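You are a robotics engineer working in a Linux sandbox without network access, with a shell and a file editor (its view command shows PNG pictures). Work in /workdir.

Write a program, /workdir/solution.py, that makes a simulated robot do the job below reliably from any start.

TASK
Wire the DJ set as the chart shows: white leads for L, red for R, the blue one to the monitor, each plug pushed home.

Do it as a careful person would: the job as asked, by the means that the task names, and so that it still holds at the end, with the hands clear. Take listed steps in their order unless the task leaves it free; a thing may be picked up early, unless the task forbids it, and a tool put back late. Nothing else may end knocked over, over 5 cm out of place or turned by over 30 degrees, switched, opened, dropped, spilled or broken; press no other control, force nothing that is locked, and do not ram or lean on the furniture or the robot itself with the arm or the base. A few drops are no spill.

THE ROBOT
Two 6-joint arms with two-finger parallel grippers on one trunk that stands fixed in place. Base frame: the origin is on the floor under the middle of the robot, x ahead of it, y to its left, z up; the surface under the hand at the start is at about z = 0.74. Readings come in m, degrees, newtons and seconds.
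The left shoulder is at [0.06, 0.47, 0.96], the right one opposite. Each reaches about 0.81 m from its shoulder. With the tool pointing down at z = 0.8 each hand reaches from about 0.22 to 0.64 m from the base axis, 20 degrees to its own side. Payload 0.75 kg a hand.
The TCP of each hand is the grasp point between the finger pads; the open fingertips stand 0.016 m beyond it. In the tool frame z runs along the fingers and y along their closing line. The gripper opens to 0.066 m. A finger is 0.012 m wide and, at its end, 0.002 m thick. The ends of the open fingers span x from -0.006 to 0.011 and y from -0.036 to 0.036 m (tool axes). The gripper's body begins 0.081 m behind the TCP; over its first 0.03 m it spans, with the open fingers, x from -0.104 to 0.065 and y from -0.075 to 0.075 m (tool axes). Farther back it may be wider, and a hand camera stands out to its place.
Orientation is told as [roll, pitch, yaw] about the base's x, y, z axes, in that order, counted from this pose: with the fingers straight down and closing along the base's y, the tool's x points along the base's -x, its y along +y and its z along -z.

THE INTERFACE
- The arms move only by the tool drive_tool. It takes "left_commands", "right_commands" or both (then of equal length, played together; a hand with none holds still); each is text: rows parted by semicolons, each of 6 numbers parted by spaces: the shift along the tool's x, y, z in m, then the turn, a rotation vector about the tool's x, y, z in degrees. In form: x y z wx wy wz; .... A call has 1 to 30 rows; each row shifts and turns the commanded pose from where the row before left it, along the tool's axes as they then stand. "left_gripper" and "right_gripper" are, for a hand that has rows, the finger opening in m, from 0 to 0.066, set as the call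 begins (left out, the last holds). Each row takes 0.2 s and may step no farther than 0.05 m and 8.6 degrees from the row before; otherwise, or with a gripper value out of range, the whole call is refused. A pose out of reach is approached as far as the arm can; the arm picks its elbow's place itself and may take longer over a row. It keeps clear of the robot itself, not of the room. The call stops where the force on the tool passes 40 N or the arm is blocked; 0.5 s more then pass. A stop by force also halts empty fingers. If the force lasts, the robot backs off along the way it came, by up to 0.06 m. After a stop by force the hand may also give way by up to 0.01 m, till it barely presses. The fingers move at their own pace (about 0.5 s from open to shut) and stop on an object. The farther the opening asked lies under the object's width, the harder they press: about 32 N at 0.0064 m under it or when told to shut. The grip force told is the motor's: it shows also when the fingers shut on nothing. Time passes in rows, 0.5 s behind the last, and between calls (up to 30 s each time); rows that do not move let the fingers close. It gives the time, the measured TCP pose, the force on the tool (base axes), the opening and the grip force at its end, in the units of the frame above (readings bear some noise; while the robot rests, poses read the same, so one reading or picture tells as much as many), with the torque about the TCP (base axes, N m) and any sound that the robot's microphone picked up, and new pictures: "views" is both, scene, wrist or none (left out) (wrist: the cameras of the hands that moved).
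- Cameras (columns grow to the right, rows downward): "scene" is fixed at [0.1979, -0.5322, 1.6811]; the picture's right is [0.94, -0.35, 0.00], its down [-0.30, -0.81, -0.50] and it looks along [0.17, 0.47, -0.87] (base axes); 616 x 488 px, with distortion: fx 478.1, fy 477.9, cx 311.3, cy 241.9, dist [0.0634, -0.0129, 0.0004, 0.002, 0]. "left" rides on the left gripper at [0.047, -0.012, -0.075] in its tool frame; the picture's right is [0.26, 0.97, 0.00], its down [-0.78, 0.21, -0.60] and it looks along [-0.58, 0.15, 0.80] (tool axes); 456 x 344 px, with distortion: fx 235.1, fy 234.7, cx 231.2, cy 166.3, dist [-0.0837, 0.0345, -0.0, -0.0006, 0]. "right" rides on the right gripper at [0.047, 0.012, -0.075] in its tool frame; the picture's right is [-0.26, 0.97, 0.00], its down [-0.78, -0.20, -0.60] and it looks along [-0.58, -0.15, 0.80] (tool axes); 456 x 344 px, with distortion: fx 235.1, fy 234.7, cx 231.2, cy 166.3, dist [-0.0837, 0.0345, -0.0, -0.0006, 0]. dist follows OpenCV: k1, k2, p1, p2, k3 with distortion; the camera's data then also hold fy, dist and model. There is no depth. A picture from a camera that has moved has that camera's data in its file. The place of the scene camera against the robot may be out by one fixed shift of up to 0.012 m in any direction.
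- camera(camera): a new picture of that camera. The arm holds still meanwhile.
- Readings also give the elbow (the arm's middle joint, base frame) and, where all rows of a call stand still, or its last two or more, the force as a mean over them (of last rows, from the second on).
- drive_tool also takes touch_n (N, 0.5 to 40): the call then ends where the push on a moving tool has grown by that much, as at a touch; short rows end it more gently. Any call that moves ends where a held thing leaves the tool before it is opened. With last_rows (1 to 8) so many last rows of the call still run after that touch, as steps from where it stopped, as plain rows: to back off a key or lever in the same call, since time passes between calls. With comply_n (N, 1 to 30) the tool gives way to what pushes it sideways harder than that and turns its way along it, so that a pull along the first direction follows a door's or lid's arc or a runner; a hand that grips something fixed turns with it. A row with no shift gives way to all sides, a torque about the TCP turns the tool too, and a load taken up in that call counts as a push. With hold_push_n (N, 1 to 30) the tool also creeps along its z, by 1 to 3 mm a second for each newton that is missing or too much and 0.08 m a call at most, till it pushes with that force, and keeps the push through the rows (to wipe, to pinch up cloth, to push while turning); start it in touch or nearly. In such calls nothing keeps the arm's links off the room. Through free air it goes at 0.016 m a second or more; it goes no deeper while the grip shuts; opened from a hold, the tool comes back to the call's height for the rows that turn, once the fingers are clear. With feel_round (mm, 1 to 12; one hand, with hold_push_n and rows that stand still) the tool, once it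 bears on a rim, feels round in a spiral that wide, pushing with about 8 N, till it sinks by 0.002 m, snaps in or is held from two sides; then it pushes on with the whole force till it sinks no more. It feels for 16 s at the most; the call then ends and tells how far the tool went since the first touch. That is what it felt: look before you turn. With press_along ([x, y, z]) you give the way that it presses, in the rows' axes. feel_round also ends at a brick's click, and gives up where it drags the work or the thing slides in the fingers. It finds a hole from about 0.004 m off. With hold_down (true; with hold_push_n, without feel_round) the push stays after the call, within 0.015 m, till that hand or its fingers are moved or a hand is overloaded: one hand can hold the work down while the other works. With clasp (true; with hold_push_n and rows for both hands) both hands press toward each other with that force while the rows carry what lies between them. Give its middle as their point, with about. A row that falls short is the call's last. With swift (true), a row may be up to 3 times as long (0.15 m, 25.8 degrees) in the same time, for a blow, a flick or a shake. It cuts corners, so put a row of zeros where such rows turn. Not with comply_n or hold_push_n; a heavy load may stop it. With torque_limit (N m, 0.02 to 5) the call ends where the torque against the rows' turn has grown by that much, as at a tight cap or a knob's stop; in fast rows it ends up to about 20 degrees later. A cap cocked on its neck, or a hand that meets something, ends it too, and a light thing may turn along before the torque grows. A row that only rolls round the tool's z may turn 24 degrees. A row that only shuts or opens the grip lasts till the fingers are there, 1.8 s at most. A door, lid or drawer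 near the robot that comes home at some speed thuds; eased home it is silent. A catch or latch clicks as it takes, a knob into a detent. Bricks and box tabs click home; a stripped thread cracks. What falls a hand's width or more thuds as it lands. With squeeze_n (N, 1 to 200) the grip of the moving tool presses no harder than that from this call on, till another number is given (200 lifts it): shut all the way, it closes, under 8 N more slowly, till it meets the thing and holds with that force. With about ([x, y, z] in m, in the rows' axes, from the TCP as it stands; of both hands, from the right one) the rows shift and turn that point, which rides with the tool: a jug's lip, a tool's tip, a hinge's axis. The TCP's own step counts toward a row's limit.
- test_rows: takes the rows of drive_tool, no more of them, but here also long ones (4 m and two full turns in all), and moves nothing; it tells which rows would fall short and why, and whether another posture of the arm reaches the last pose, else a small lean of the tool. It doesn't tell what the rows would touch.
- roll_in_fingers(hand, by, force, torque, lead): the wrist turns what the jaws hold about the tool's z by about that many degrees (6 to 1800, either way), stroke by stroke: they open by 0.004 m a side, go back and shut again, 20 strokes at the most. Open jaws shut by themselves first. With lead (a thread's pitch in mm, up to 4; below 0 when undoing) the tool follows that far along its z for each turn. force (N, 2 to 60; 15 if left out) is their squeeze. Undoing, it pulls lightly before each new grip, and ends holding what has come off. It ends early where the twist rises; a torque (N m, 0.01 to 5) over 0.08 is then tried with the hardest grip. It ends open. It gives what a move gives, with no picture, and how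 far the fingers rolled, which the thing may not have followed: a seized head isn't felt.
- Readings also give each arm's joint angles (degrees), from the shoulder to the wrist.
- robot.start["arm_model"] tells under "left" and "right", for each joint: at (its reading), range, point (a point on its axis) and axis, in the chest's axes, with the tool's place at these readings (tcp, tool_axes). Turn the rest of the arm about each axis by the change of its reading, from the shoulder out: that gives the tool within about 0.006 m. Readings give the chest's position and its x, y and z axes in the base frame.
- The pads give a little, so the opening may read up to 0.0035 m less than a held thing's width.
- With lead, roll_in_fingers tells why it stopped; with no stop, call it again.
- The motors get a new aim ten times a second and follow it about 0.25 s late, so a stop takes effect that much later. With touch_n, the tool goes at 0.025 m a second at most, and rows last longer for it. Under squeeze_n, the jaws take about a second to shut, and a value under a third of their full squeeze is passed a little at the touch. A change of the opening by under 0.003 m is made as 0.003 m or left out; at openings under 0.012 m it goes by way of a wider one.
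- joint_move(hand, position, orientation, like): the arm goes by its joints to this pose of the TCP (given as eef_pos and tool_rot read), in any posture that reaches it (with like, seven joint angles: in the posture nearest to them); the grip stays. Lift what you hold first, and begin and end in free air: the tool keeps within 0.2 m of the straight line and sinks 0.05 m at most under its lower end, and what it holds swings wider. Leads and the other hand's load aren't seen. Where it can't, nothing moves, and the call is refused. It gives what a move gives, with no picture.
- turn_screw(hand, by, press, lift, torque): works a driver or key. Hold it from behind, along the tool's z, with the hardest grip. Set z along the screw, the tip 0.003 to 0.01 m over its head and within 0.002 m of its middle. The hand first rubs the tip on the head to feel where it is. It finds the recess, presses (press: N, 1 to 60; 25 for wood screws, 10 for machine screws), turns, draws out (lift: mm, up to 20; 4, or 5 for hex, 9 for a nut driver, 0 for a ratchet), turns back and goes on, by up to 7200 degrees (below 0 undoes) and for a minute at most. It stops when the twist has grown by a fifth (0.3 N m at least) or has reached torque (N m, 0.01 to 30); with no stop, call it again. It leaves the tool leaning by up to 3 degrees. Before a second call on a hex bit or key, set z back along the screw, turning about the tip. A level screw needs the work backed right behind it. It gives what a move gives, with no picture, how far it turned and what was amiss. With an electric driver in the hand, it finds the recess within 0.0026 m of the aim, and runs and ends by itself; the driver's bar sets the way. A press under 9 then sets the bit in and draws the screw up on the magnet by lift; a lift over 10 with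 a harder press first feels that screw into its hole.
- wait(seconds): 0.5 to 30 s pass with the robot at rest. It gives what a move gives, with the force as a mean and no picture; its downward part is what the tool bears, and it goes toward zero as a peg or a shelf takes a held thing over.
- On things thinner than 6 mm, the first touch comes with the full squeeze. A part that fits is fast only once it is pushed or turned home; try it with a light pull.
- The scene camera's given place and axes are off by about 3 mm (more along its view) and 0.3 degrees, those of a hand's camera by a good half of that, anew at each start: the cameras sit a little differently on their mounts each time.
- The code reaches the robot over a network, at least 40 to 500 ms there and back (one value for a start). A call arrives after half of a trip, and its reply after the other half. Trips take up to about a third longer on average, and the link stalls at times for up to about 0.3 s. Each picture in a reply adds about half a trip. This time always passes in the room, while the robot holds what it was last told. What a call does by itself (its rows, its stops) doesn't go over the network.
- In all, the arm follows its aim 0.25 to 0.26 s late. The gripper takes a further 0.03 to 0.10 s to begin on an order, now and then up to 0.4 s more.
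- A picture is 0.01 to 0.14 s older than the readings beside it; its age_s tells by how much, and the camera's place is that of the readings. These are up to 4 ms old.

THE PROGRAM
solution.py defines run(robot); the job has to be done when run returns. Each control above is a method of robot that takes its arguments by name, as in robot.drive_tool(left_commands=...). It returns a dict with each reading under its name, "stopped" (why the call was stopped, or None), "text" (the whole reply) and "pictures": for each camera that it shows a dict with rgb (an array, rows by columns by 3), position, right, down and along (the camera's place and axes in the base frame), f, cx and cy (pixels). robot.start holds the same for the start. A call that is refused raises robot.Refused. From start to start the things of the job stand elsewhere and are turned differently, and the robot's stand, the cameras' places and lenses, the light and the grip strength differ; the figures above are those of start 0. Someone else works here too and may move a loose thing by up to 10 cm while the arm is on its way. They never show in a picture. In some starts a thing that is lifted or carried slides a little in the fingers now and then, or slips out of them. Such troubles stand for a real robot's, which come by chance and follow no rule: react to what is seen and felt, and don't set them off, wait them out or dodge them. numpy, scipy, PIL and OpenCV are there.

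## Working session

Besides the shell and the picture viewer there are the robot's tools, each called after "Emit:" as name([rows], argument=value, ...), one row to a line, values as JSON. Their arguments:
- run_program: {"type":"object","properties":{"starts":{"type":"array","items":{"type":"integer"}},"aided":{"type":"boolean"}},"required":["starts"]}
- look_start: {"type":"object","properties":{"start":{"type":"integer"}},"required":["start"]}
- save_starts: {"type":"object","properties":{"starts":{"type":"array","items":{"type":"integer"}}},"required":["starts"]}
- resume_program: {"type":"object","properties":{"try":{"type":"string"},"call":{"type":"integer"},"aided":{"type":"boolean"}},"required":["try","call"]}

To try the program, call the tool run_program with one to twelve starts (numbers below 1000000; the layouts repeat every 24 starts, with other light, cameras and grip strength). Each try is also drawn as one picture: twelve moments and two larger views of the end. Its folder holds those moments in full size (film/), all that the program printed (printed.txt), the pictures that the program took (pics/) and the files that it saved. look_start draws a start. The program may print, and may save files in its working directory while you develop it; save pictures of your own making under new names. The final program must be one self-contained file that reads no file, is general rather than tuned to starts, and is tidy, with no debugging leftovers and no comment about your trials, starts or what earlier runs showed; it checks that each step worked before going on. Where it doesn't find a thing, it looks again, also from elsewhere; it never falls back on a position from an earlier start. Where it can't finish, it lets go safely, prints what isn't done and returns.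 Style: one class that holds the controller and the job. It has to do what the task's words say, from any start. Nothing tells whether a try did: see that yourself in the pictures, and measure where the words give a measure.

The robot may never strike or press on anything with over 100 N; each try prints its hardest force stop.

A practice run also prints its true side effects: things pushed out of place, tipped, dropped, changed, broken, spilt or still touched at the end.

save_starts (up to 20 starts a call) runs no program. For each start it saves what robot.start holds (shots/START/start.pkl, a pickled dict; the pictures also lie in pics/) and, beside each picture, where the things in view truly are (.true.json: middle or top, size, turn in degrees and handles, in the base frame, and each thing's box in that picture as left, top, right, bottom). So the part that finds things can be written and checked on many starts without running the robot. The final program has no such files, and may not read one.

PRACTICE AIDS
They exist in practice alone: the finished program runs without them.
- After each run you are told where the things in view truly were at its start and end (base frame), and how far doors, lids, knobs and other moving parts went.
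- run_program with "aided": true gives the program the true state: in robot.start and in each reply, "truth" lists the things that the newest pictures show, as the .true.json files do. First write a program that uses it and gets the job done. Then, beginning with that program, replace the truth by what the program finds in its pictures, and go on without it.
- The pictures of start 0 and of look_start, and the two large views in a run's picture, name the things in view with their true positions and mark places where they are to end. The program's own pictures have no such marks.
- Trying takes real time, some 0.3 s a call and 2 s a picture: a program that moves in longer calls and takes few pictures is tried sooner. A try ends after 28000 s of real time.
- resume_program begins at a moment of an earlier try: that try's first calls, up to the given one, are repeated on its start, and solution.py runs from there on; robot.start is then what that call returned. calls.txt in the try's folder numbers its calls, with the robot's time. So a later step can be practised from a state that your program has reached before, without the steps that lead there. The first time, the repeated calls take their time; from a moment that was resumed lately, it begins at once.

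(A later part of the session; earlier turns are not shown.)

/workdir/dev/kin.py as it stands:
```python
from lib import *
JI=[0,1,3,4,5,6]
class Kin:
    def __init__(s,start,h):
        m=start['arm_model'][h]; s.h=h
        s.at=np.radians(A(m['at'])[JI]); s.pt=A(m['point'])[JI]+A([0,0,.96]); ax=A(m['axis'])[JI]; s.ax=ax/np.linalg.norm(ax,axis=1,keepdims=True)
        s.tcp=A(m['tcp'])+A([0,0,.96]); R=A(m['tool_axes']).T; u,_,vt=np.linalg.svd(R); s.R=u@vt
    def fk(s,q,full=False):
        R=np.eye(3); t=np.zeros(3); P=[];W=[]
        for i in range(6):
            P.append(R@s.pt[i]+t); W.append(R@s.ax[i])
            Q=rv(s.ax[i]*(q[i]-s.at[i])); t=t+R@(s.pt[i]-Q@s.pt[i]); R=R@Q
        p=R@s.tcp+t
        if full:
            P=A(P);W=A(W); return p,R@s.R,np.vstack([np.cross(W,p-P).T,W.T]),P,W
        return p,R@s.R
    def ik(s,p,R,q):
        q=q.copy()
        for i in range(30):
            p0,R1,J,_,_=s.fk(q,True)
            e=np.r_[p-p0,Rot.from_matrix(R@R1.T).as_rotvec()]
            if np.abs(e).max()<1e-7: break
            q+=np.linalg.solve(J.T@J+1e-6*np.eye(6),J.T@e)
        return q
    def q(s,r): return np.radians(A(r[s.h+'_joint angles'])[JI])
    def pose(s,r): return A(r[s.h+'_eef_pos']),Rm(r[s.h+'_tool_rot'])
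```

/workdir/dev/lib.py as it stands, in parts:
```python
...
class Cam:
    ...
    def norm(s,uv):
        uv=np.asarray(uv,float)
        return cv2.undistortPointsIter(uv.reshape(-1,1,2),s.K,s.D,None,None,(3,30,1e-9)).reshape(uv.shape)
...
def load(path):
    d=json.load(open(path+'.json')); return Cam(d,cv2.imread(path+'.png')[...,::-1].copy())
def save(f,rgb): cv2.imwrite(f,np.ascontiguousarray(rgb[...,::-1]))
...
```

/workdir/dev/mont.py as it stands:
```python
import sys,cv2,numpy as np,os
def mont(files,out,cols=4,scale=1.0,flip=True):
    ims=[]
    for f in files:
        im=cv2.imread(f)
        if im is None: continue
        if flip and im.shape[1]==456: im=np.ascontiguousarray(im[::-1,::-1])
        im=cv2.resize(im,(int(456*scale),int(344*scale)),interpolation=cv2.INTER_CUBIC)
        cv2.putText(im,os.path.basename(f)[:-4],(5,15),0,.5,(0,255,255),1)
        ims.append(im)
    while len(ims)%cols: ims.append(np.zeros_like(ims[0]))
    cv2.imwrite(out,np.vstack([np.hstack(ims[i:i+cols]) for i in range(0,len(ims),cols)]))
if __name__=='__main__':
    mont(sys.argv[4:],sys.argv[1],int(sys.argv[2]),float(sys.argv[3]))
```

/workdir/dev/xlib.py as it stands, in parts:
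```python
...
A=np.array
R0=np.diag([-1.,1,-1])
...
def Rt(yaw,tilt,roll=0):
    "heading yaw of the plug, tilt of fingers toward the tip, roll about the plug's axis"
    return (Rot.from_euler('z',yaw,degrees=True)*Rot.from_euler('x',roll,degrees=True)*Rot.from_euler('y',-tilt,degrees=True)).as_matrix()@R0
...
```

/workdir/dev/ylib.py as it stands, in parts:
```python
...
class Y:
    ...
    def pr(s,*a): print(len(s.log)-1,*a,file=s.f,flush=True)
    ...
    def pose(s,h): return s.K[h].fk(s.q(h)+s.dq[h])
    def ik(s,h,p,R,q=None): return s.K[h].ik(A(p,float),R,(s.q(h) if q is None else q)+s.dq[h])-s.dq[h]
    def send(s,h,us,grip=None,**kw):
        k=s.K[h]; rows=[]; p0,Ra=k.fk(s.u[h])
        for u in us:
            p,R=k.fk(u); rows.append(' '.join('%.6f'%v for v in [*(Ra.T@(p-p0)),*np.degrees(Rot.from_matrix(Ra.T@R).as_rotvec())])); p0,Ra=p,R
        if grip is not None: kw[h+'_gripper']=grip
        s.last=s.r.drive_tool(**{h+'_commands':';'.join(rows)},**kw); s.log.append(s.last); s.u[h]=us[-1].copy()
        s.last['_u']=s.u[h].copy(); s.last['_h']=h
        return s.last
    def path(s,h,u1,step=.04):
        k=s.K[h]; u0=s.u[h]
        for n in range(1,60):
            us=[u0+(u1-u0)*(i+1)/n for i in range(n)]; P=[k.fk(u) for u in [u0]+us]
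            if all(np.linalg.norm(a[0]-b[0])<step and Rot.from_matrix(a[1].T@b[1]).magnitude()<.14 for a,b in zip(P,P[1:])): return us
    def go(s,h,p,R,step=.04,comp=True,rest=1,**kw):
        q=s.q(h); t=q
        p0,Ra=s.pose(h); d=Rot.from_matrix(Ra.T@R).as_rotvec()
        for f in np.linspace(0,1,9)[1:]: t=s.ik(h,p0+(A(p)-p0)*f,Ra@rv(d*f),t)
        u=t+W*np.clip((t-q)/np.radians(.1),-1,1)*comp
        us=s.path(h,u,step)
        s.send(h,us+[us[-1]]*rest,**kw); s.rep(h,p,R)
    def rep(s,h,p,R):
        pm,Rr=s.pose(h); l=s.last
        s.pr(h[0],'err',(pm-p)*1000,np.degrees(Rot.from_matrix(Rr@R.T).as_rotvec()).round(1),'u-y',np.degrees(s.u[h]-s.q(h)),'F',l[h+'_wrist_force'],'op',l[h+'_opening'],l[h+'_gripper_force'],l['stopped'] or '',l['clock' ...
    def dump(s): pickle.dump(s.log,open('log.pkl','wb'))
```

```bash
cd /workdir; cat >> dev/ylib.py <<'EOF'
    def jm(s,h,p,R):
        u=s.ik(h,p,R); pp,RR=s.K[h].fk(u)
        s.last=s.r.joint_move(hand=h,position=[float(v) for v in pp],orientation=[float(v) for v in Rot.from_matrix(RR@R0).as_euler('xyz',degrees=True)]); s.log.append(s.last); s.u[h]=u; s.rep(h,p,R)
    def fine(s,h,p,R,n=3,tol=.001,**kw):
        for i in range(n):
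            q=s.q(h); t=s.ik(h,p,R); e=t-q; lag=s.u[h]-q
            if np.linalg.norm(s.pose(h)[0]-p)<tol: break
            want=W*np.sign(e); u=np.where(np.abs(e)<np.radians(.06),s.u[h],t+np.where(lag*np.sign(e)>W,lag,want))
            s.send(h,s.path(h,u)+[u],**kw); s.rep(h,p,R)
    def plug(s,near):
        ps=[t for t in s.last['truth'] if 'plug' in t['name']]
        t=min(ps,key=lambda t:np.linalg.norm(A(t['centre'])-near)); c=A(t['centre'])
        e=min((A(k) for l in s.last['truth'] if 'lead' in l['name'] for k in l['corners']),key=lambda k:abs(np.linalg.norm(k-c)-.036))
        return c,(c-e)/np.linalg.norm(c-e),t
    def inhand(s,h):
        p,R=s.pose(h); c,d,t=s.plug(p); s.pr('  plug',c*1000,d,'tilt',t['tilt'],'in hand',R.T@(c-p)*1000,R.T@d)
EOF
cat > solution.py <<'EOF'
import sys; sys.path.insert(0,'/workdir/dev')
from ylib import *
def run(robot):
    y=Y(robot,dict(left=[.33,.62,.17,-.75,-1.23,1.82],right=[.9,.95,-.62,-3.15,.11,.53])); h='right'
    y.jm('left',A([.25,.55,1.0]),Rt(0,0))
    y.jm(h,A([.4,-.3,.9]),Rt(0,0))
    c,d,_=y.plug(A([.421,-.378,.747])); b=c-.009*d; yaw=np.degrees(np.arctan2(d[1],d[0]))
    R=Rt(yaw,20); g=b-R@A([.003,0,.011])
    y.go(h,g+[0,0,.04],R,views='wrist',grip=.04); y.fine(h,g+[0,0,.04],R,views='wrist')
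    y.go(h,g+[0,0,.008],R,step=.012,views='wrist',grip=.03); y.fine(h,g+[0,0,.008],R,views='wrist')
    y.go(h,g-[0,0,.003],R,step=.005,views='wrist')
    y.send(h,[y.u[h]]*3,grip=0.,views='wrist'); y.rep(h,g,R); y.inhand(h)
    y.go(h,g+[0,0,.06],R,step=.02,views='both'); y.inhand(h)
    R=Rt(0,20); S=A([.5263,-.2529,.7805])
    def at(gap,off=(0,0,0)): return S-[.047+gap,0,0]+off-R@A([.003,0,.011])
    y.go(h,at(.06)+[0,0,.03],R,views='both'); y.inhand(h)
    y.go(h,at(.03),R,step=.015,views='both'); y.inhand(h)
    y.go(h,at(.02,(0,.01,0)),R,step=.015,views='wrist'); y.inhand(h)
    y.go(h,at(.02,(0,-.01,0)),R,step=.015,views='wrist'); y.inhand(h)
    y.go(h,at(.015),R,step=.015,views='wrist'); y.fine(h,at(.015),R,views='wrist'); y.inhand(h)
    y.go(h,at(.004),R,step=.005,views='wrist'); y.fine(h,at(.004),R,views='wrist'); y.inhand(h)
    y.dump()
    r=y.send(h,[y.u[h]]*3,hold_push_n=20,feel_round=4,press_along=[float(v) for v in R.T@A([1,0,0.])],views='both'); y.rep(h,at(-.03),R); y.inhand(h); y.pr(r['text'])
    r=y.send(h,[y.u[h]]*3,views='both'); y.rep(h,at(-.03),R); y.inhand(h)
    r=y.send(h,[y.u[h]]*3,grip=.03,views='both'); y.rep(h,at(-.03),R); y.inhand(h)
    y.dump()
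EOF
```

```text
(no output)
```

Emit:
run_program(starts=[0], aided=true)

```text
start 0: the program ran to its end; ended at 52 s after 26 calls; force stops 0; side effects: none; picture: runs/007_start0/film.png
truly, at the start (base frame, m): white lead middle [0.482, -0.047, 0.743]; white plug middle [0.465, 0.237, 0.747], turned 8.0 degrees; white plug middle [0.499, -0.33, 0.747], turned 8.0 degrees; red lead middle [0.387, 0.043, 0.743]; red plug middle [0.376, 0.326, 0.747], turned 33.0 degrees; red plug middle [0.389, -0.238, 0.747], turned 7.0 degrees; white lead middle [0.395, -0.094, 0.744]; white plug middle [0.355, 0.187, 0.747], turned 12.0 degrees; white plug middle [0.421, -0.378, 0.747], turned -176.0 degrees; red lead middle [0.335, 0.096, 0.743]; red plug middle [0.328, 0.38, 0.747], turned 176.0 degrees; red plug middle [0.342, -0.188, 0.747], turned 177.0 degrees; blue lead middle [0.307, -0.113, 0.743]; blue plug middle [0.311, 0.172, 0.747], turned 0.0 degrees; blue plug middle [0.31, -0.396, 0.747], turned 178.0 degrees; white lead middle [0.282, 0.008, 0.743]
truly, at the end (base frame, m): white lead middle [0.482, -0.047, 0.743]; white plug middle [0.465, 0.237, 0.747], turned 8.0 degrees; white plug middle [0.499, -0.33, 0.747], turned 8.0 degrees; red lead middle [0.387, 0.043, 0.743]; red plug middle [0.376, 0.326, 0.747], turned 35.0 degrees; red plug middle [0.389, -0.238, 0.747], turned 9.0 degrees; white lead middle [0.375, -0.076, 0.755]; white plug middle [0.355, 0.197, 0.747], turned 15.0 degrees; white plug middle [0.51, -0.252, 0.785], turned -88.0 degrees; red lead middle [0.335, 0.096, 0.743]; red plug middle [0.328, 0.38, 0.747], turned 176.0 degrees; blue lead middle [0.307, -0.113, 0.743]; blue plug middle [0.311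, 0.172, 0.747], turned 0.0 degrees; blue plug middle [0.31, -0.396, 0.747], turned 178.0 degrees; white lead middle [0.282, 0.008, 0.743]; white plug middle [0.29, 0.292, 0.747], turned 1.0 degrees
```

```bash
cd /workdir; cat runs/007_start0/out.txt | cut -c1-260; python3 dev/mont.py v/a.png 4 1 $(ls runs/007_start0/pics/*_right.png | tail -n +3)
```

```text
1 l err [ 1.42 -0.1  -2.58] [-0.   1.1  0.1] u-y [359.43  -1.1    0.27   0.41  -0.19 359.29] F [3.6, 0.9, 3.0] op 0.0659 0.0  2.4 []
2 r err [-0.29  0.52  0.18] [-0.4  0.2  0.2] u-y [-0.21 -0.2   0.33  0.26 -0.51 -0.11] F [0.8, 0.2, 1.9] op 0.0659 0.0  3.9 []
3 r err [-5.26 -2.37 -8.8 ] [-0.7  1.1 -0. ] u-y [-0.2  -0.31  0.13 -0.14 -0.17 -0.3 ] F [0.3, 0.7, 2.0] op 0.04 0.1  7.3 []
4 r err [-4.61 -1.11 -8.44] [-0.5  1.2  0. ] u-y [-0.29 -2.04 -0.81  0.26  0.44 -0.28] F [-1.2, -0.4, -3.2] op 0.04 0.0  8.7 []
5 r err [ 0.86 -2.04 -0.11] [-0.4  0.2  0.1] u-y [-0.12 -2.26 -0.57 -0.09  0.06 -0.19] F [-1.0, 0.1, -3.6] op 0.04 0.1  10.1 []
6 r err [-2.69  0.09 -1.05] [0.1 0.  0. ] u-y [-0.03 -2.06 -0.04  0.39  0.07 -0.11] F [5.9, 3.1, -2.8] op 0.04 0.1  11.5 []
7 r err [-2.99 -1.31 -7.31] [-0.4  0.8  0.2] u-y [-0.12 -0.2  -0.74 -0.23  0.02  0.04] F [-4.2, -1.7, 2.2] op 0.03 0.1  13.8 []
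8 r err [-3.23 -0.22 -6.54] [-0.2  0.9 -0.6] u-y [-0.11 -1.91 -0.55 -0.1   0.24 -0.09] F [2.3, 0.2, -3.0] op 0.03 0.1  15.2 []
9 r err [-2.85 -1.41 -3.35] [-0.2  0.5  0.2] u-y [-0.12 -2.25  0.21 -0.25 -0.13 -0.1 ] F [5.5, 2.4, -2.1] op 0.03 0.1  16.6 []
10 r err [-0.66 -0.45 -0.55] [-0.1  0.3 -0.2] u-y [-0.04 -2.37 -0.53  0.21  0.14 -0.  ] F [-1.3, -1.2, -3.7] op 0.03 0.1  18.0 []
11 r err [-0.26  0.09 -1.55] [-0.4  0.2  0.5] u-y [-0.13  0.51  0.07 -0.01 -0.45  0.15] F [-3.5, -0.2, 14.0] op 0.0303 2.2  20.6 []
12 r err [-1.02 -0.11 -4.43] [-0.6  0.3  0.7] u-y [-0.23  0.54 -0.04  0.16 -0.57  0.11] F [-4.2, 0.0, 19.2] op 0.0126 32.0  22.4 []
12   plug [ 419. -378.  747.] [ 0.06 -1.    0.  ] tilt 90 in hand [-6.71 -1.05  9.93] [-0.94 -0.01  0.35]
13 r err [-5.32 -0.55 -8.23] [-0.4  1.6 -0.2] u-y [-0.19 -2.04 -0.72 -0.12  0.09  0.02] F [-1.2, -0.3, -3.2] op 0.0126 32.1  24.4 []
13   plug [ 414. -378.  802.] [ 0.06 -1.   -0.03] tilt 90 in hand [-5.89 -1.38 10.9 ] [-0.93  0.    0.37]
14 r err [ -3.48  -4.21 -10.14] [-1.3  1.3  0.1] u-y [ 0.21 -2.15  0.47 -0.35 -0.69  0.22] F [4.9, 3.4, -2.8] op 0.0126 31.8  28.0 []
14   plug [ 425. -256.  804.] [ 1.    0.   -0.03] tilt 88 in hand [-7.12  1.25 10.54] [-0.94 -0.    0.35]
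15 r err [-1.89 -1.63 -8.39] [-0.8  0.6  0.4] u-y [-0.15 -0.28 -0.64  0.32 -0.1  -0.38] F [-4.3, -3.0, 1.6] op 0.0126 32.1  30.2 []
15   plug [ 457. -253.  776.] [ 1.    0.   -0.03] tilt 89 in hand [-7.46  1.55 10.54] [-0.93 -0.01  0.36]
16 r err [-4.2  -2.49 -9.41] [-0.8  1.3 -0.2] u-y [ 0.06 -0.27 -0.62  0.08 -0.03  0.02] F [-5.2, -2.8, 2.0] op 0.0126 31.8  31.7 []
16   plug [ 464. -244.  775.] [ 1.   -0.03 -0.03] tilt 89 in hand [-6.94  1.53 10.2 ] [-0.94 -0.02  0.35]
17 r err [ -6.    -3.35 -12.72] [-1.1  1.5  0.3] u-y [-0.16 -2.3   0.28 -0.38 -0.39  0.14] F [5.3, 3.3, -3.2] op 0.0126 31.4  33.3 []
17   plug [ 462. -265.  772.] [ 1.   -0.03 -0.03] tilt 88 in hand [-6.9   1.33  9.81] [-0.94 -0.03  0.34]
18 r err [-2.6  -1.47 -2.43] [-0.2  0.6 -0.3] u-y [ 0.13 -0.98 -0.81 -0.08  0.09  0.31] F [-3.6, -1.5, -1.1] op 0.0126 31.8  34.9 []
19 r err [ 0.57  0.39 -0.41] [-0.  -0.2 -0.1] u-y [ 0.04 -1.1  -0.75 -0.01 -0.22 -0.17] F [-3.4, -0.9, -1.0] op 0.0126 31.9  36.3 []
19   plug [ 474. -251.  784.] [ 1.   -0.03  0.  ] tilt 90 in hand [-6.88  1.52 10.47] [-0.94 -0.03  0.34]
20 r err [-5.07 -2.12 -9.29] [-0.6  1.3 -0.4] u-y [-0.18 -0.15 -0.78 -0.01  0.03 -0.23] F [-5.9, -2.9, 0.7] op 0.0126 31.7  38.3 []
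21 r err [-1.89 -2.19 -7.97] [-0.7  0.7  0.3] u-y [-0.13 -1.84 -0.82 -0.04 -0.24 -0.2 ] F [-0.9, -0.7, -1.5] op 0.0126 31.7  39.7 []
22 r err [-1.84 -1.5  -3.57] [-0.3  0.8 -0.2] u-y [-0.09 -2.28 -0.63 -0.24 -0.2   0.24] F [-1.1, -0.5, -3.2] op 0.0126 32.1  41.2 []
23 r err [-2.53 -2.29 -1.92] [-0.3  0.4  0.1] u-y [ 0.16 -2.24  0.1  -0.31 -0.35  0.32] F [6.3, 2.8, -3.5] op 0.0126 31.8  42.7 []
23   plug [ 482. -253.  783.] [1. 0. 0.] tilt 89 in hand [-7.26  2.22  9.95] [-0.94 -0.    0.34]
24 r err [-8.34 -0.39  0.41] [-0.3  1.2  0.2] u-y [ 2.13 -5.51  7.32 -4.58 -4.11  6.59] F [-2.0, -0.2, 2.0] op 0.0126 32.1 stopped in row 3 (right hand): it sank and bears again, or is held from two sides; the commanded pose is now the measured one 47.6 []
24   plug [ 510. -251.  785.] [ 1.    0.   -0.03] tilt 89 in hand [-7.11  2.29 10.1 ] [-0.94 -0.    0.35]
24 clock: 47.6
left_eef_pos: [0.2458, 0.547, 0.9995]
left_tool_rot: [-1.0, 0.9, -1.4]
left_wrist_force: [0.2, 0.0, -0.2]
left_mean force: [0.89, 0.29, -0.19]
left_moment: [-0.03, -0.02, 0.01]
left_opening: 0.0659
left_gripper_force: 0.1
left_joint angles: [-23.0, -28.3, 0.0, 128.5, 0.5, 81.1, -24.5]
left_elbow: [-0.0229, 0.435, 1.252]
right_eef_pos: [0.4986, -0.2562, 0.7962]
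right_tool_rot: [1.9, -18.0, -2.9]
right_wrist_force: [-2.0, -0.2, 2.0]
right_mean force: [-13.37, -3.25, -0.81]
right_moment: [0.04, -0.1, -0.02]
right_opening: 0.0126
right_gripper_force: 32.1
right_joint angles: [29.1, 31.4, 0.0, 100.2, -14.4, 32.9, 42.7]
right_elbow: [0.241, -0.369, 1.1849]
right joints allow a turn about the tool's z of: [130.0, -210.0]
the right tool went since the first touch: [0.0219, 0.0002, -0.002]
chest position: [-0.0001, 0.0001, 0.9599]
chest axes: [[1.0, 0.0, 0.0001], [0.0, 1.0, 0.0], [-0.0001, 0.0, 1.0]]
stopped in row 3 (right hand): it sank and bears again, or is held from two sides; the commanded pose is now the measured one
25 r err [-8.45 -0.48  0.3 ] [-0.3  1.2  0.3] u-y [ 2.14 -5.49  7.27 -4.62 -4.05  6.73] F [0.1, 0.6, 0.8] op 0.0126 31.4  49.4 []
25   plug [ 510. -252.  785.] [ 1.   -0.03 -0.03] tilt 89 in hand [-7.24  1.37 10.03] [-0.94 -0.03  0.35]
26 r err [-8.23 -0.46  0.42] [-0.4  1.1  0.2] u-y [ 2.1  -5.5   7.29 -4.34 -4.06  6.45] F [0.2, 0.2, 0.3] op 0.0296 0.0  51.4 []
26   plug [ 510. -252.  785.] [ 1.   -0.03 -0.03] tilt 89 in hand [-6.98  1.37 10.09] [-0.94 -0.03  0.35]
```

View /workdir/v/a.png

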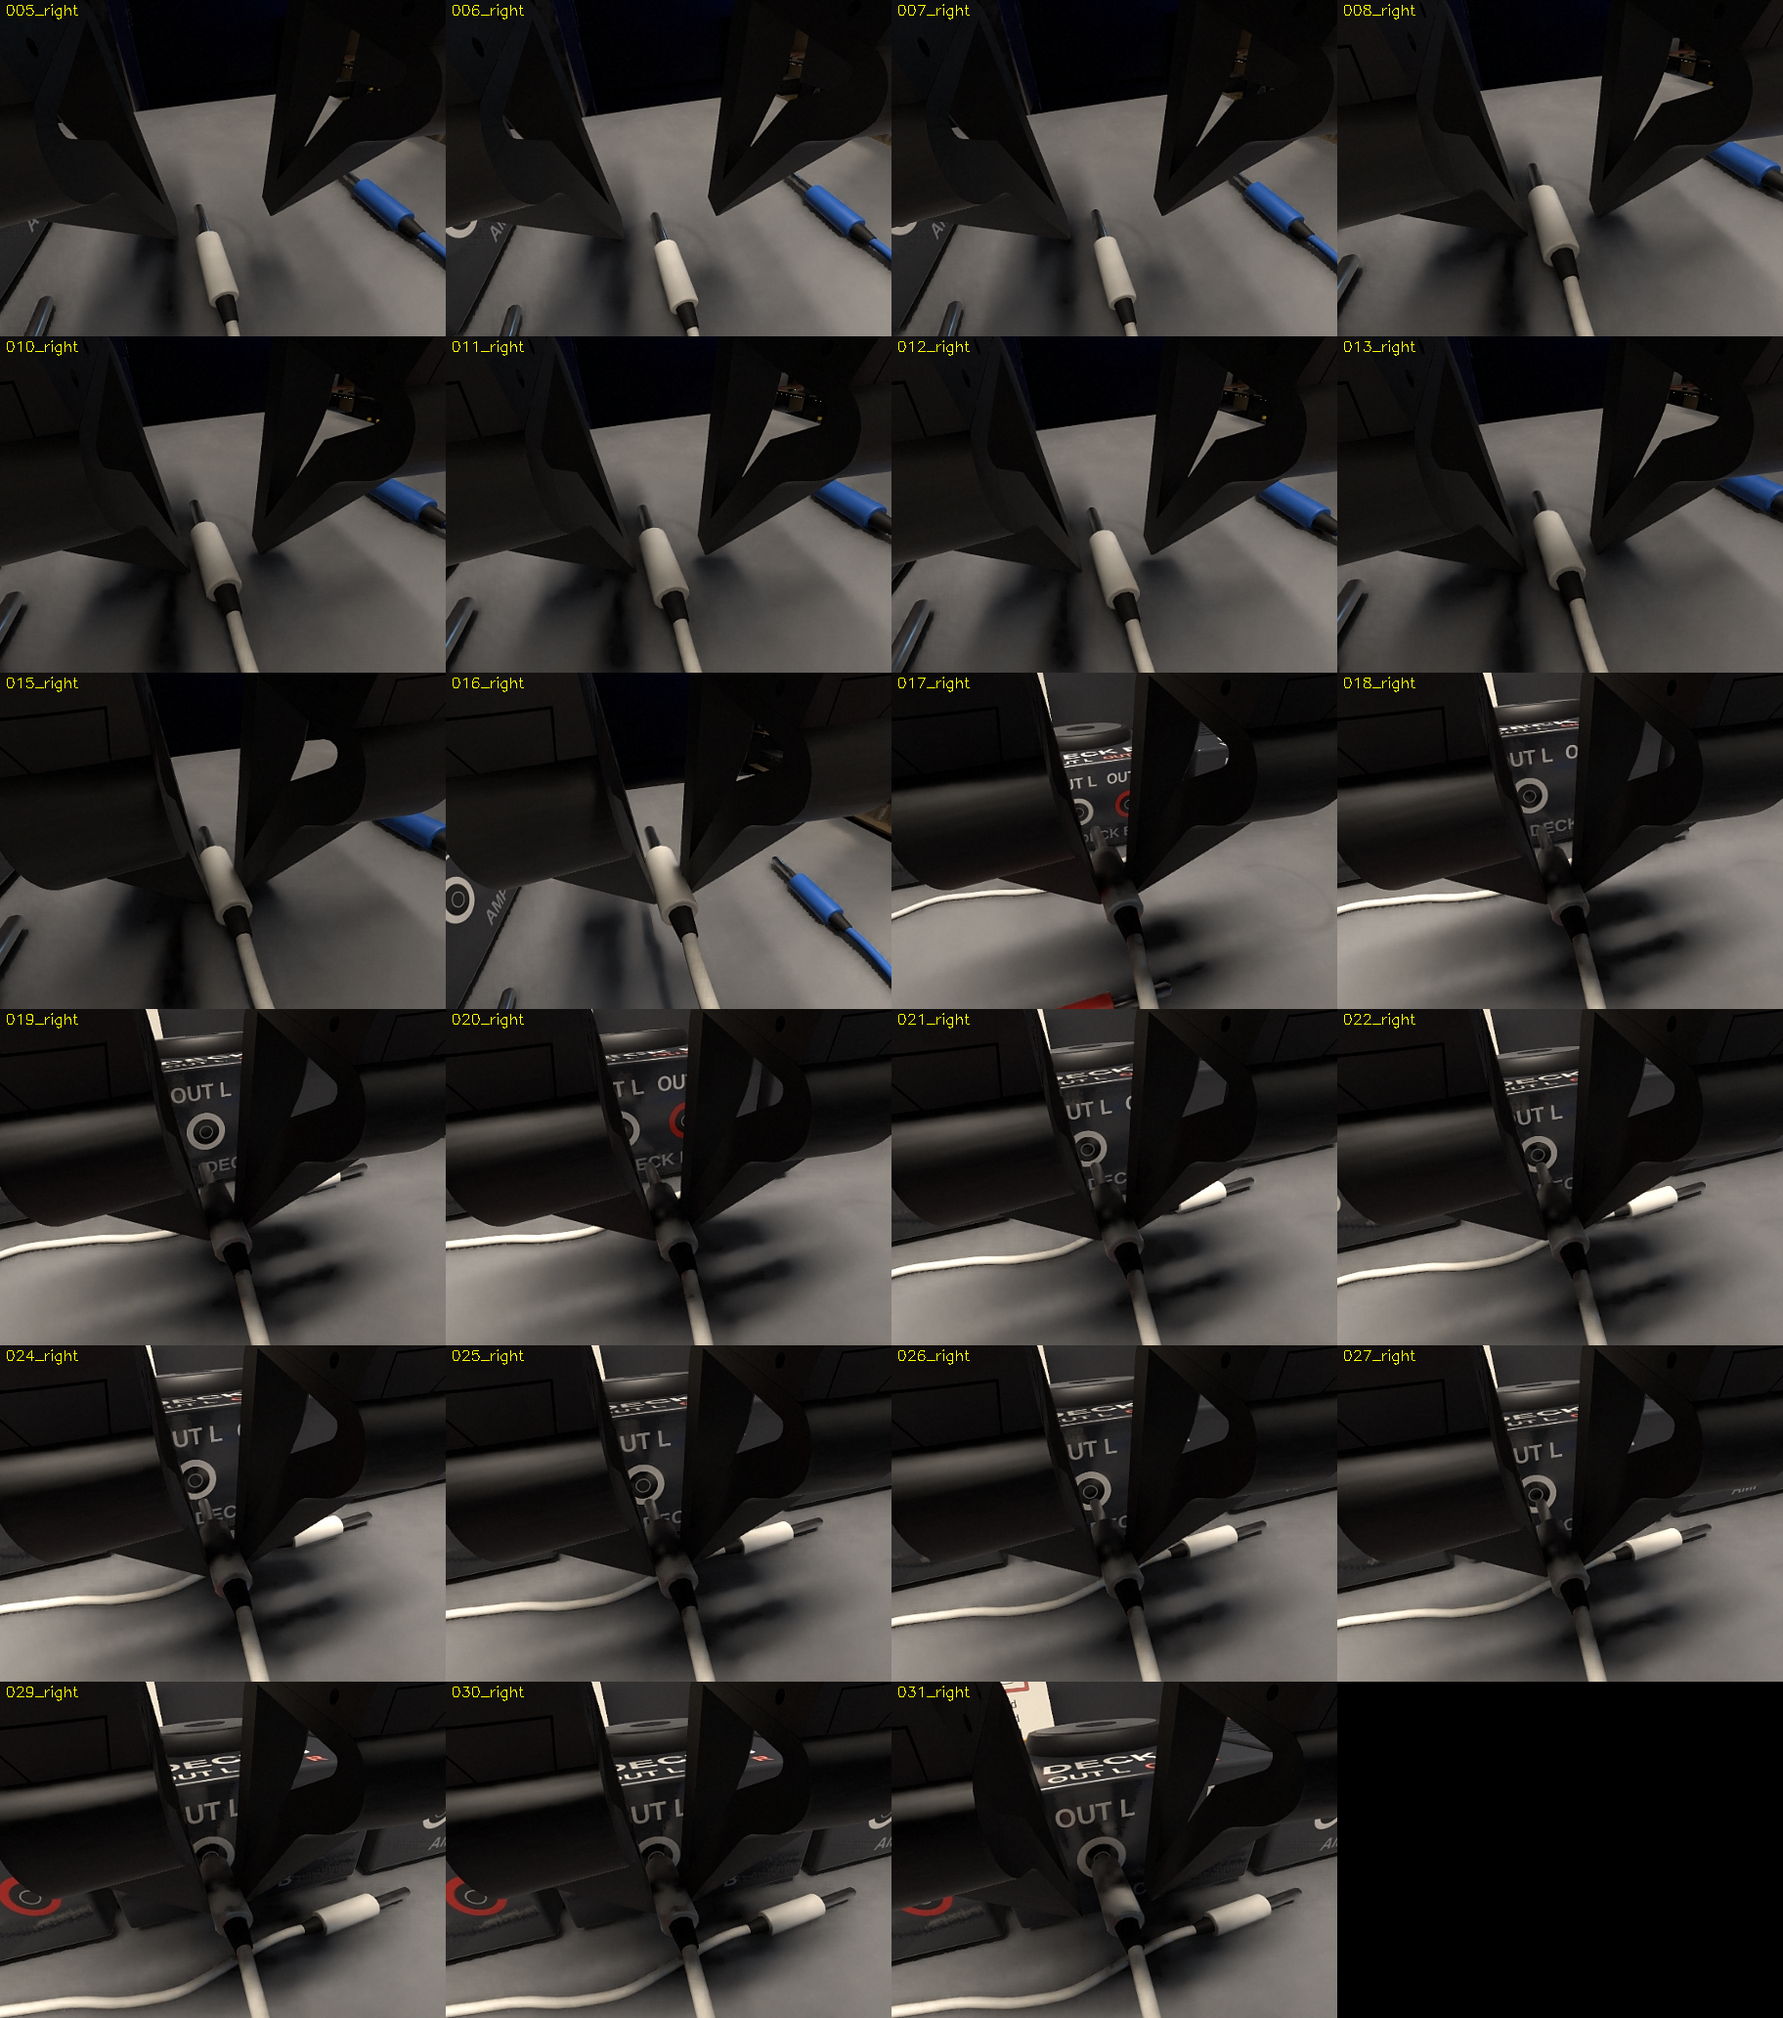

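```bash
cd /workdir; cat > solution.py <<'EOF'
import sys; sys.path.insert(0,'/workdir/dev')
from ylib import *
def run(robot):
    s0=pickle.load(open('/workdir/shots/0/start.pkl','rb'))
    y=Y(robot,dict(left=[.33,.62,.17,-.75,-1.23,1.82],right=[.9,.95,-.62,-3.15,.11,.53]),s0); h='right'
    y.pr(list(robot.start.keys()))
    p,R=y.pose(h)
    for d in [5,10,14,18,22,26,30,34,38]:
        u=y.ik(h,p+[d/1000,0,0],R); r=y.send(h,[u]*3,views='wrist'); y.rep(h,p,R); y.inhand(h); y.pr(d,r.get('right_mean force'),r['text'].split('\n')[-1])
        if r['stopped']: break
    y.u[h]=y.u[h] if not r['stopped'] else y.q(h)
    p1,R1=y.pose(h)
    for d in [0,-4,-8,-12,-16,-20,-25,-30]:
        u=y.ik(h,p1+[d/1000,0,0],R1); r=y.send(h,y.path(h,u)+[u]*2,views='wrist'); y.rep(h,p,R); y.inhand(h); y.pr(d,r.get('right_mean force'),r['text'].split('\n')[-1])
    y.dump()
EOF
```

```text
(no output)
```

Emit:
resume_program(try="runs/007_start0", call=25, aided=true)

```text
start 0: the program ran to its end; ended at 77 s after 17 calls; force stops 1, the hardest at 42 N; side effects: set white2 lead b is still touched; picture: runs/008_start0/film.png
truly, at the start (base frame, m): white lead middle [0.482, -0.047, 0.743]; white plug middle [0.465, 0.237, 0.747], turned 8.0 degrees; white plug middle [0.499, -0.33, 0.747], turned 8.0 degrees; red lead middle [0.387, 0.043, 0.743]; red plug middle [0.376, 0.326, 0.747], turned 33.0 degrees; red plug middle [0.389, -0.238, 0.747], turned 7.0 degrees; white lead middle [0.395, -0.094, 0.744]; white plug middle [0.355, 0.187, 0.747], turned 12.0 degrees; white plug middle [0.421, -0.378, 0.747], turned -176.0 degrees; red lead middle [0.335, 0.096, 0.743]; red plug middle [0.328, 0.38, 0.747], turned 176.0 degrees; red plug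 middle [0.342, -0.188, 0.747], turned 177.0 degrees; blue lead middle [0.307, -0.113, 0.743]; blue plug middle [0.311, 0.172, 0.747], turned 0.0 degrees; blue plug middle [0.31, -0.396, 0.747], turned 178.0 degrees; white lead middle [0.282, 0.008, 0.743]
truly, at the end (base frame, m): white lead middle [0.482, -0.047, 0.743]; white plug middle [0.465, 0.237, 0.747], turned 8.0 degrees; white plug middle [0.499, -0.33, 0.747], turned 8.0 degrees; red lead middle [0.387, 0.043, 0.743]; red plug middle [0.376, 0.326, 0.747], turned 35.0 degrees; red plug middle [0.389, -0.238, 0.747], turned 9.0 degrees; white lead middle [0.374, -0.078, 0.751]; white plug middle [0.355, 0.197, 0.747], turned 15.0 degrees; white plug middle [0.496, -0.256, 0.785], turned -90.0 degrees; red lead middle [0.335, 0.096, 0.743]; red plug middle [0.328, 0.38, 0.747], turned 176.0 degrees; blue lead middle [0.307, -0.113, 0.743]; blue plug middle [0.311, 0.172, 0.747], turned 0.0 degrees; blue plug middle [0.31, -0.396, 0.747], turned 178.0 degrees; white lead middle [0.282, 0.008, 0.743]; white plug middle [0.29, 0.292, 0.747], turned 1.0 degrees
```

```bash
cd /workdir; cat runs/008*/out.txt | cut -c1-200 | sed -e 's/u-y.*F \[/F [/' -e 's/chest axes.*//'
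```

```text
0 ['stopped', 'text', 'clock', 'left_eef_pos', 'left_tool_rot', 'left_wrist_force', 'left_mean force', 'left_moment', 'left_opening', 'left_gripper_force', 'left_joint angles', 'left_elbow', 'right_ee
1 r err [0.14 0.02 0.2 ] [-0.2  0.3  0. ] F [-11.8, -4.8, 0.5] op 0.0126 32.1  51.2 []
1   plug [ 510. -252.  785.] [ 1.   -0.03 -0.03] tilt 89 in hand [-6.88  1.59 10.17] [-0.94 -0.03  0.34]
1 5 [-10.41, -4.63, 0.45] 
2 r err [ 0.57  0.44 -0.43] [-0.4  1.  -0.2] F [-20.8, -6.4, 4.8] op 0.0126 32.1  52.8 []
2   plug [ 510. -251.  785.] [1. 0. 0.] tilt 90 in hand [-6.78  2.21  9.34] [-0.95 -0.    0.31]
2 10 [-19.78, -6.44, 4.85] 
3 r err [ 0.92  0.59 -0.84] [-0.7  1.6 -0.2] F [-28.0, -9.6, 9.5] op 0.0126 31.8  54.4 []
3   plug [ 510. -251.  785.] [1. 0. 0.] tilt 90 in hand [-6.67  2.1   8.76] [-0.95 -0.    0.3 ]
3 14 [-27.24, -9.63, 9.59] 
4 r err [ 1.64  0.49 -1.66] [-0.9  2.  -0.2] F [-33.2, -11.3, 12.8] op 0.0126 31.7  56.0 []
4   plug [ 510. -252.  785.] [ 1.   -0.03  0.03] tilt 91 in hand [-6.28  1.2   7.73] [-0.96 -0.03  0.26]
4 18 [-32.91, -11.51, 12.35] 
5 r err [ 4.92  0.11 -2.92] [-1.   2.3 -0.2] F [-33.3, -12.4, 12.2] op 0.0126 32.0  57.6 []
5   plug [ 510. -252.  784.] [ 1.   -0.03  0.  ] tilt 91 in hand [-3.26  1.59  6.51] [-0.96 -0.03  0.29]
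5 22 [-34.34, -11.58, 11.6] 
6 r err [ 8.57  0.37 -4.67] [-1.   2.4 -0.3] F [-34.5, -12.8, 11.0] op 0.0126 32.0  59.2 []
6   plug [ 510. -252.  784.] [ 1.   -0.03  0.  ] tilt 91 in hand [-0.25  1.3   3.79] [-0.96 -0.03  0.28]
6 26 [-34.47, -11.89, 10.84] 
7 r err [12.15  0.22 -5.42] [-1.1  2.5 -0.1] F [-33.4, -11.2, 8.0] op 0.0126 31.9  60.8 []
7   plug [ 511. -252.  785.] [ 1.   -0.03  0.03] tilt 91 in hand [1.72 1.41 1.39] [-0.97 -0.03  0.26]
7 30 [-32.7, -11.14, 9.43] 
8 r err [17.32  0.08 -5.87] [-1.2  2.5 -0.2] F [-31.4, -11.1, 8.0] op 0.0126 31.5  62.4 []
8   plug [ 515. -252.  785.] [ 1.   -0.03  0.03] tilt 91 in hand [2.71 1.55 0.62] [-0.97 -0.03  0.26]
8 34 [-30.96, -10.63, 7.55] 
9 r err [17.55  0.23 -5.77] [-1.4  2.7 -0. ] F [-10.9, -5.2, 10.4] op 0.0126 32.0 stopped in row 3 (right hand): the force on the tool passed its limit at 42 
9   plug [ 515. -251.  785.] [1.   0.   0.03] tilt 91 in hand [2.94 2.42 0.64] [-0.97 -0.01  0.25]
9 38 [-39.58, -13.93, 7.69] stopped in row 3 (right hand): the force on the tool passed its limit at 42 N (the readings are from after the stop); the commanded pose is now the measured one
10 r err [17.35  0.23 -5.66] [-1.4  2.7 -0. ] F [-5.3, -3.0, 5.8] op 0.0126 31.2  65.5 []
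10   plug [ 515. -251.  785.] [1.   0.   0.03] tilt 91 in hand [2.78 2.42 0.79] [-0.97 -0.01  0.25]
10 0 [-6.79, -2.69, 6.92] stops so far: 1, the hardest at 42 N
11 r err [17.14  0.13 -5.64] [-1.3  2.3 -0.1] F [4.2, 2.2, 5.1] op 0.0126 32.0  67.1 []
11   plug [ 515. -251.  785.] [1.   0.   0.03] tilt 91 in hand [2.59 2.51 0.85] [-0.97 -0.    0.26]
11 -4 [4.39, 1.86, 5.65] stops so far: 1, the hardest at 42 N
12 r err [16.9   0.06 -5.53] [-1.1  1.8 -0.1] F [13.7, 5.3, -0.2] op 0.0126 32.0  68.7 []
12   plug [ 515. -251.  785.] [1.   0.   0.03] tilt 91 in hand [2.41 2.58 1.02] [-0.96 -0.    0.27]
12 -8 [13.04, 4.51, 0.09] stops so far: 1, the hardest at 42 N
13 r err [14.02 -1.26 -5.78] [-1.1  1.6  0.1] F [14.5, 5.8, -0.3] op 0.0126 32.0  70.2 []
13   plug [ 512. -253.  785.] [1.   0.   0.03] tilt 91 in hand [2.45 1.9  0.75] [-0.96 -0.01  0.27]
13 -12 [15.63, 4.77, -0.16] stops so far: 1, the hardest at 42 N
14 r err [10.85 -2.51 -5.63] [-1.2  1.5  0.2] F [16.2, 4.7, -0.7] op 0.0126 31.9  71.8 []
14   plug [ 509. -254.  785.] [1.   0.03 0.03] tilt 91 in hand [2.33 2.16 0.93] [-0.96  0.02  0.27]
14 -16 [15.36, 3.94, -0.3] stops so far: 1, the hardest at 42 N
15 r err [ 6.97 -3.58 -5.49] [-1.2  1.5  0.3] F [17.3, 3.0, 0.0] op 0.0126 32.2  73.5 []
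15   plug [ 505. -255.  785.] [1.   0.03 0.03] tilt 91 in hand [2.47 2.23 1.02] [-0.96  0.02  0.27]
15 -20 [15.79, 3.41, -0.28] stops so far: 1, the hardest at 42 N
16 r err [ 3.02 -4.24 -5.13] [-1.3  1.5  0.1] F [14.6, 2.1, -0.3] op 0.0126 32.3  75.1 []
16   plug [ 501. -256.  785.] [1.   0.03 0.  ] tilt 90 in hand [2.65 1.9  1.36] [-0.95  0.02  0.3 ]
16 -25 [15.89, 2.8, -0.61] stops so far: 1, the hardest at 42 N
17 r err [-1.86 -4.7  -5.18] [-1.3  1.5  0.1] F [16.9, 2.5, -1.3] op 0.0126 32.2  76.7 []
17   plug [ 496. -256.  785.] [1.   0.03 0.  ] tilt 90 in hand [2.74 2.36 1.26] [-0.95  0.02  0.3 ]
17 -30 [16.35, 2.35, -0.04] stops so far: 1, the hardest at 42 N
```

```bash
cd /workdir; ls runs/008_start0/pics | grep right.png | tr '\n' ' '; python3 - <<'EOF'
import sys; sys.path.insert(0,'dev')
from lib import *
log=pickle.load(open('runs/008_start0/log.pkl','rb'))
ims=[]
for i in [1,4,6,7,8,10,13,17]:
    im=log[i]['pictures']['right']['rgb'][::-1,::-1][40:300,150:330]
    im=(255*(im/255.)**.55).astype(np.uint8)
    ims.append(cv2.resize(im,None,fx=2,fy=2,interpolation=cv2.INTER_CUBIC))
save('v/a.png',np.vstack([np.hstack(ims[:4]),np.hstack(ims[4:])]))
for r in log: print([l for l in r['text'].split('\n') if not l.startswith(('left','right','chest','clock','stop'))],end='')
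EOF
```

```text
033_right.png 034_right.png 035_right.png 036_right.png 038_right.png 039_right.png 040_right.png 041_right.png 043_right.png 044_right.png 045_right.png 046_right.png 048_right.png 049_right.png 050_right.png 051_right.png 053_right.png 054_right.png [][][][][][][][][][][][][][][][][][]
```

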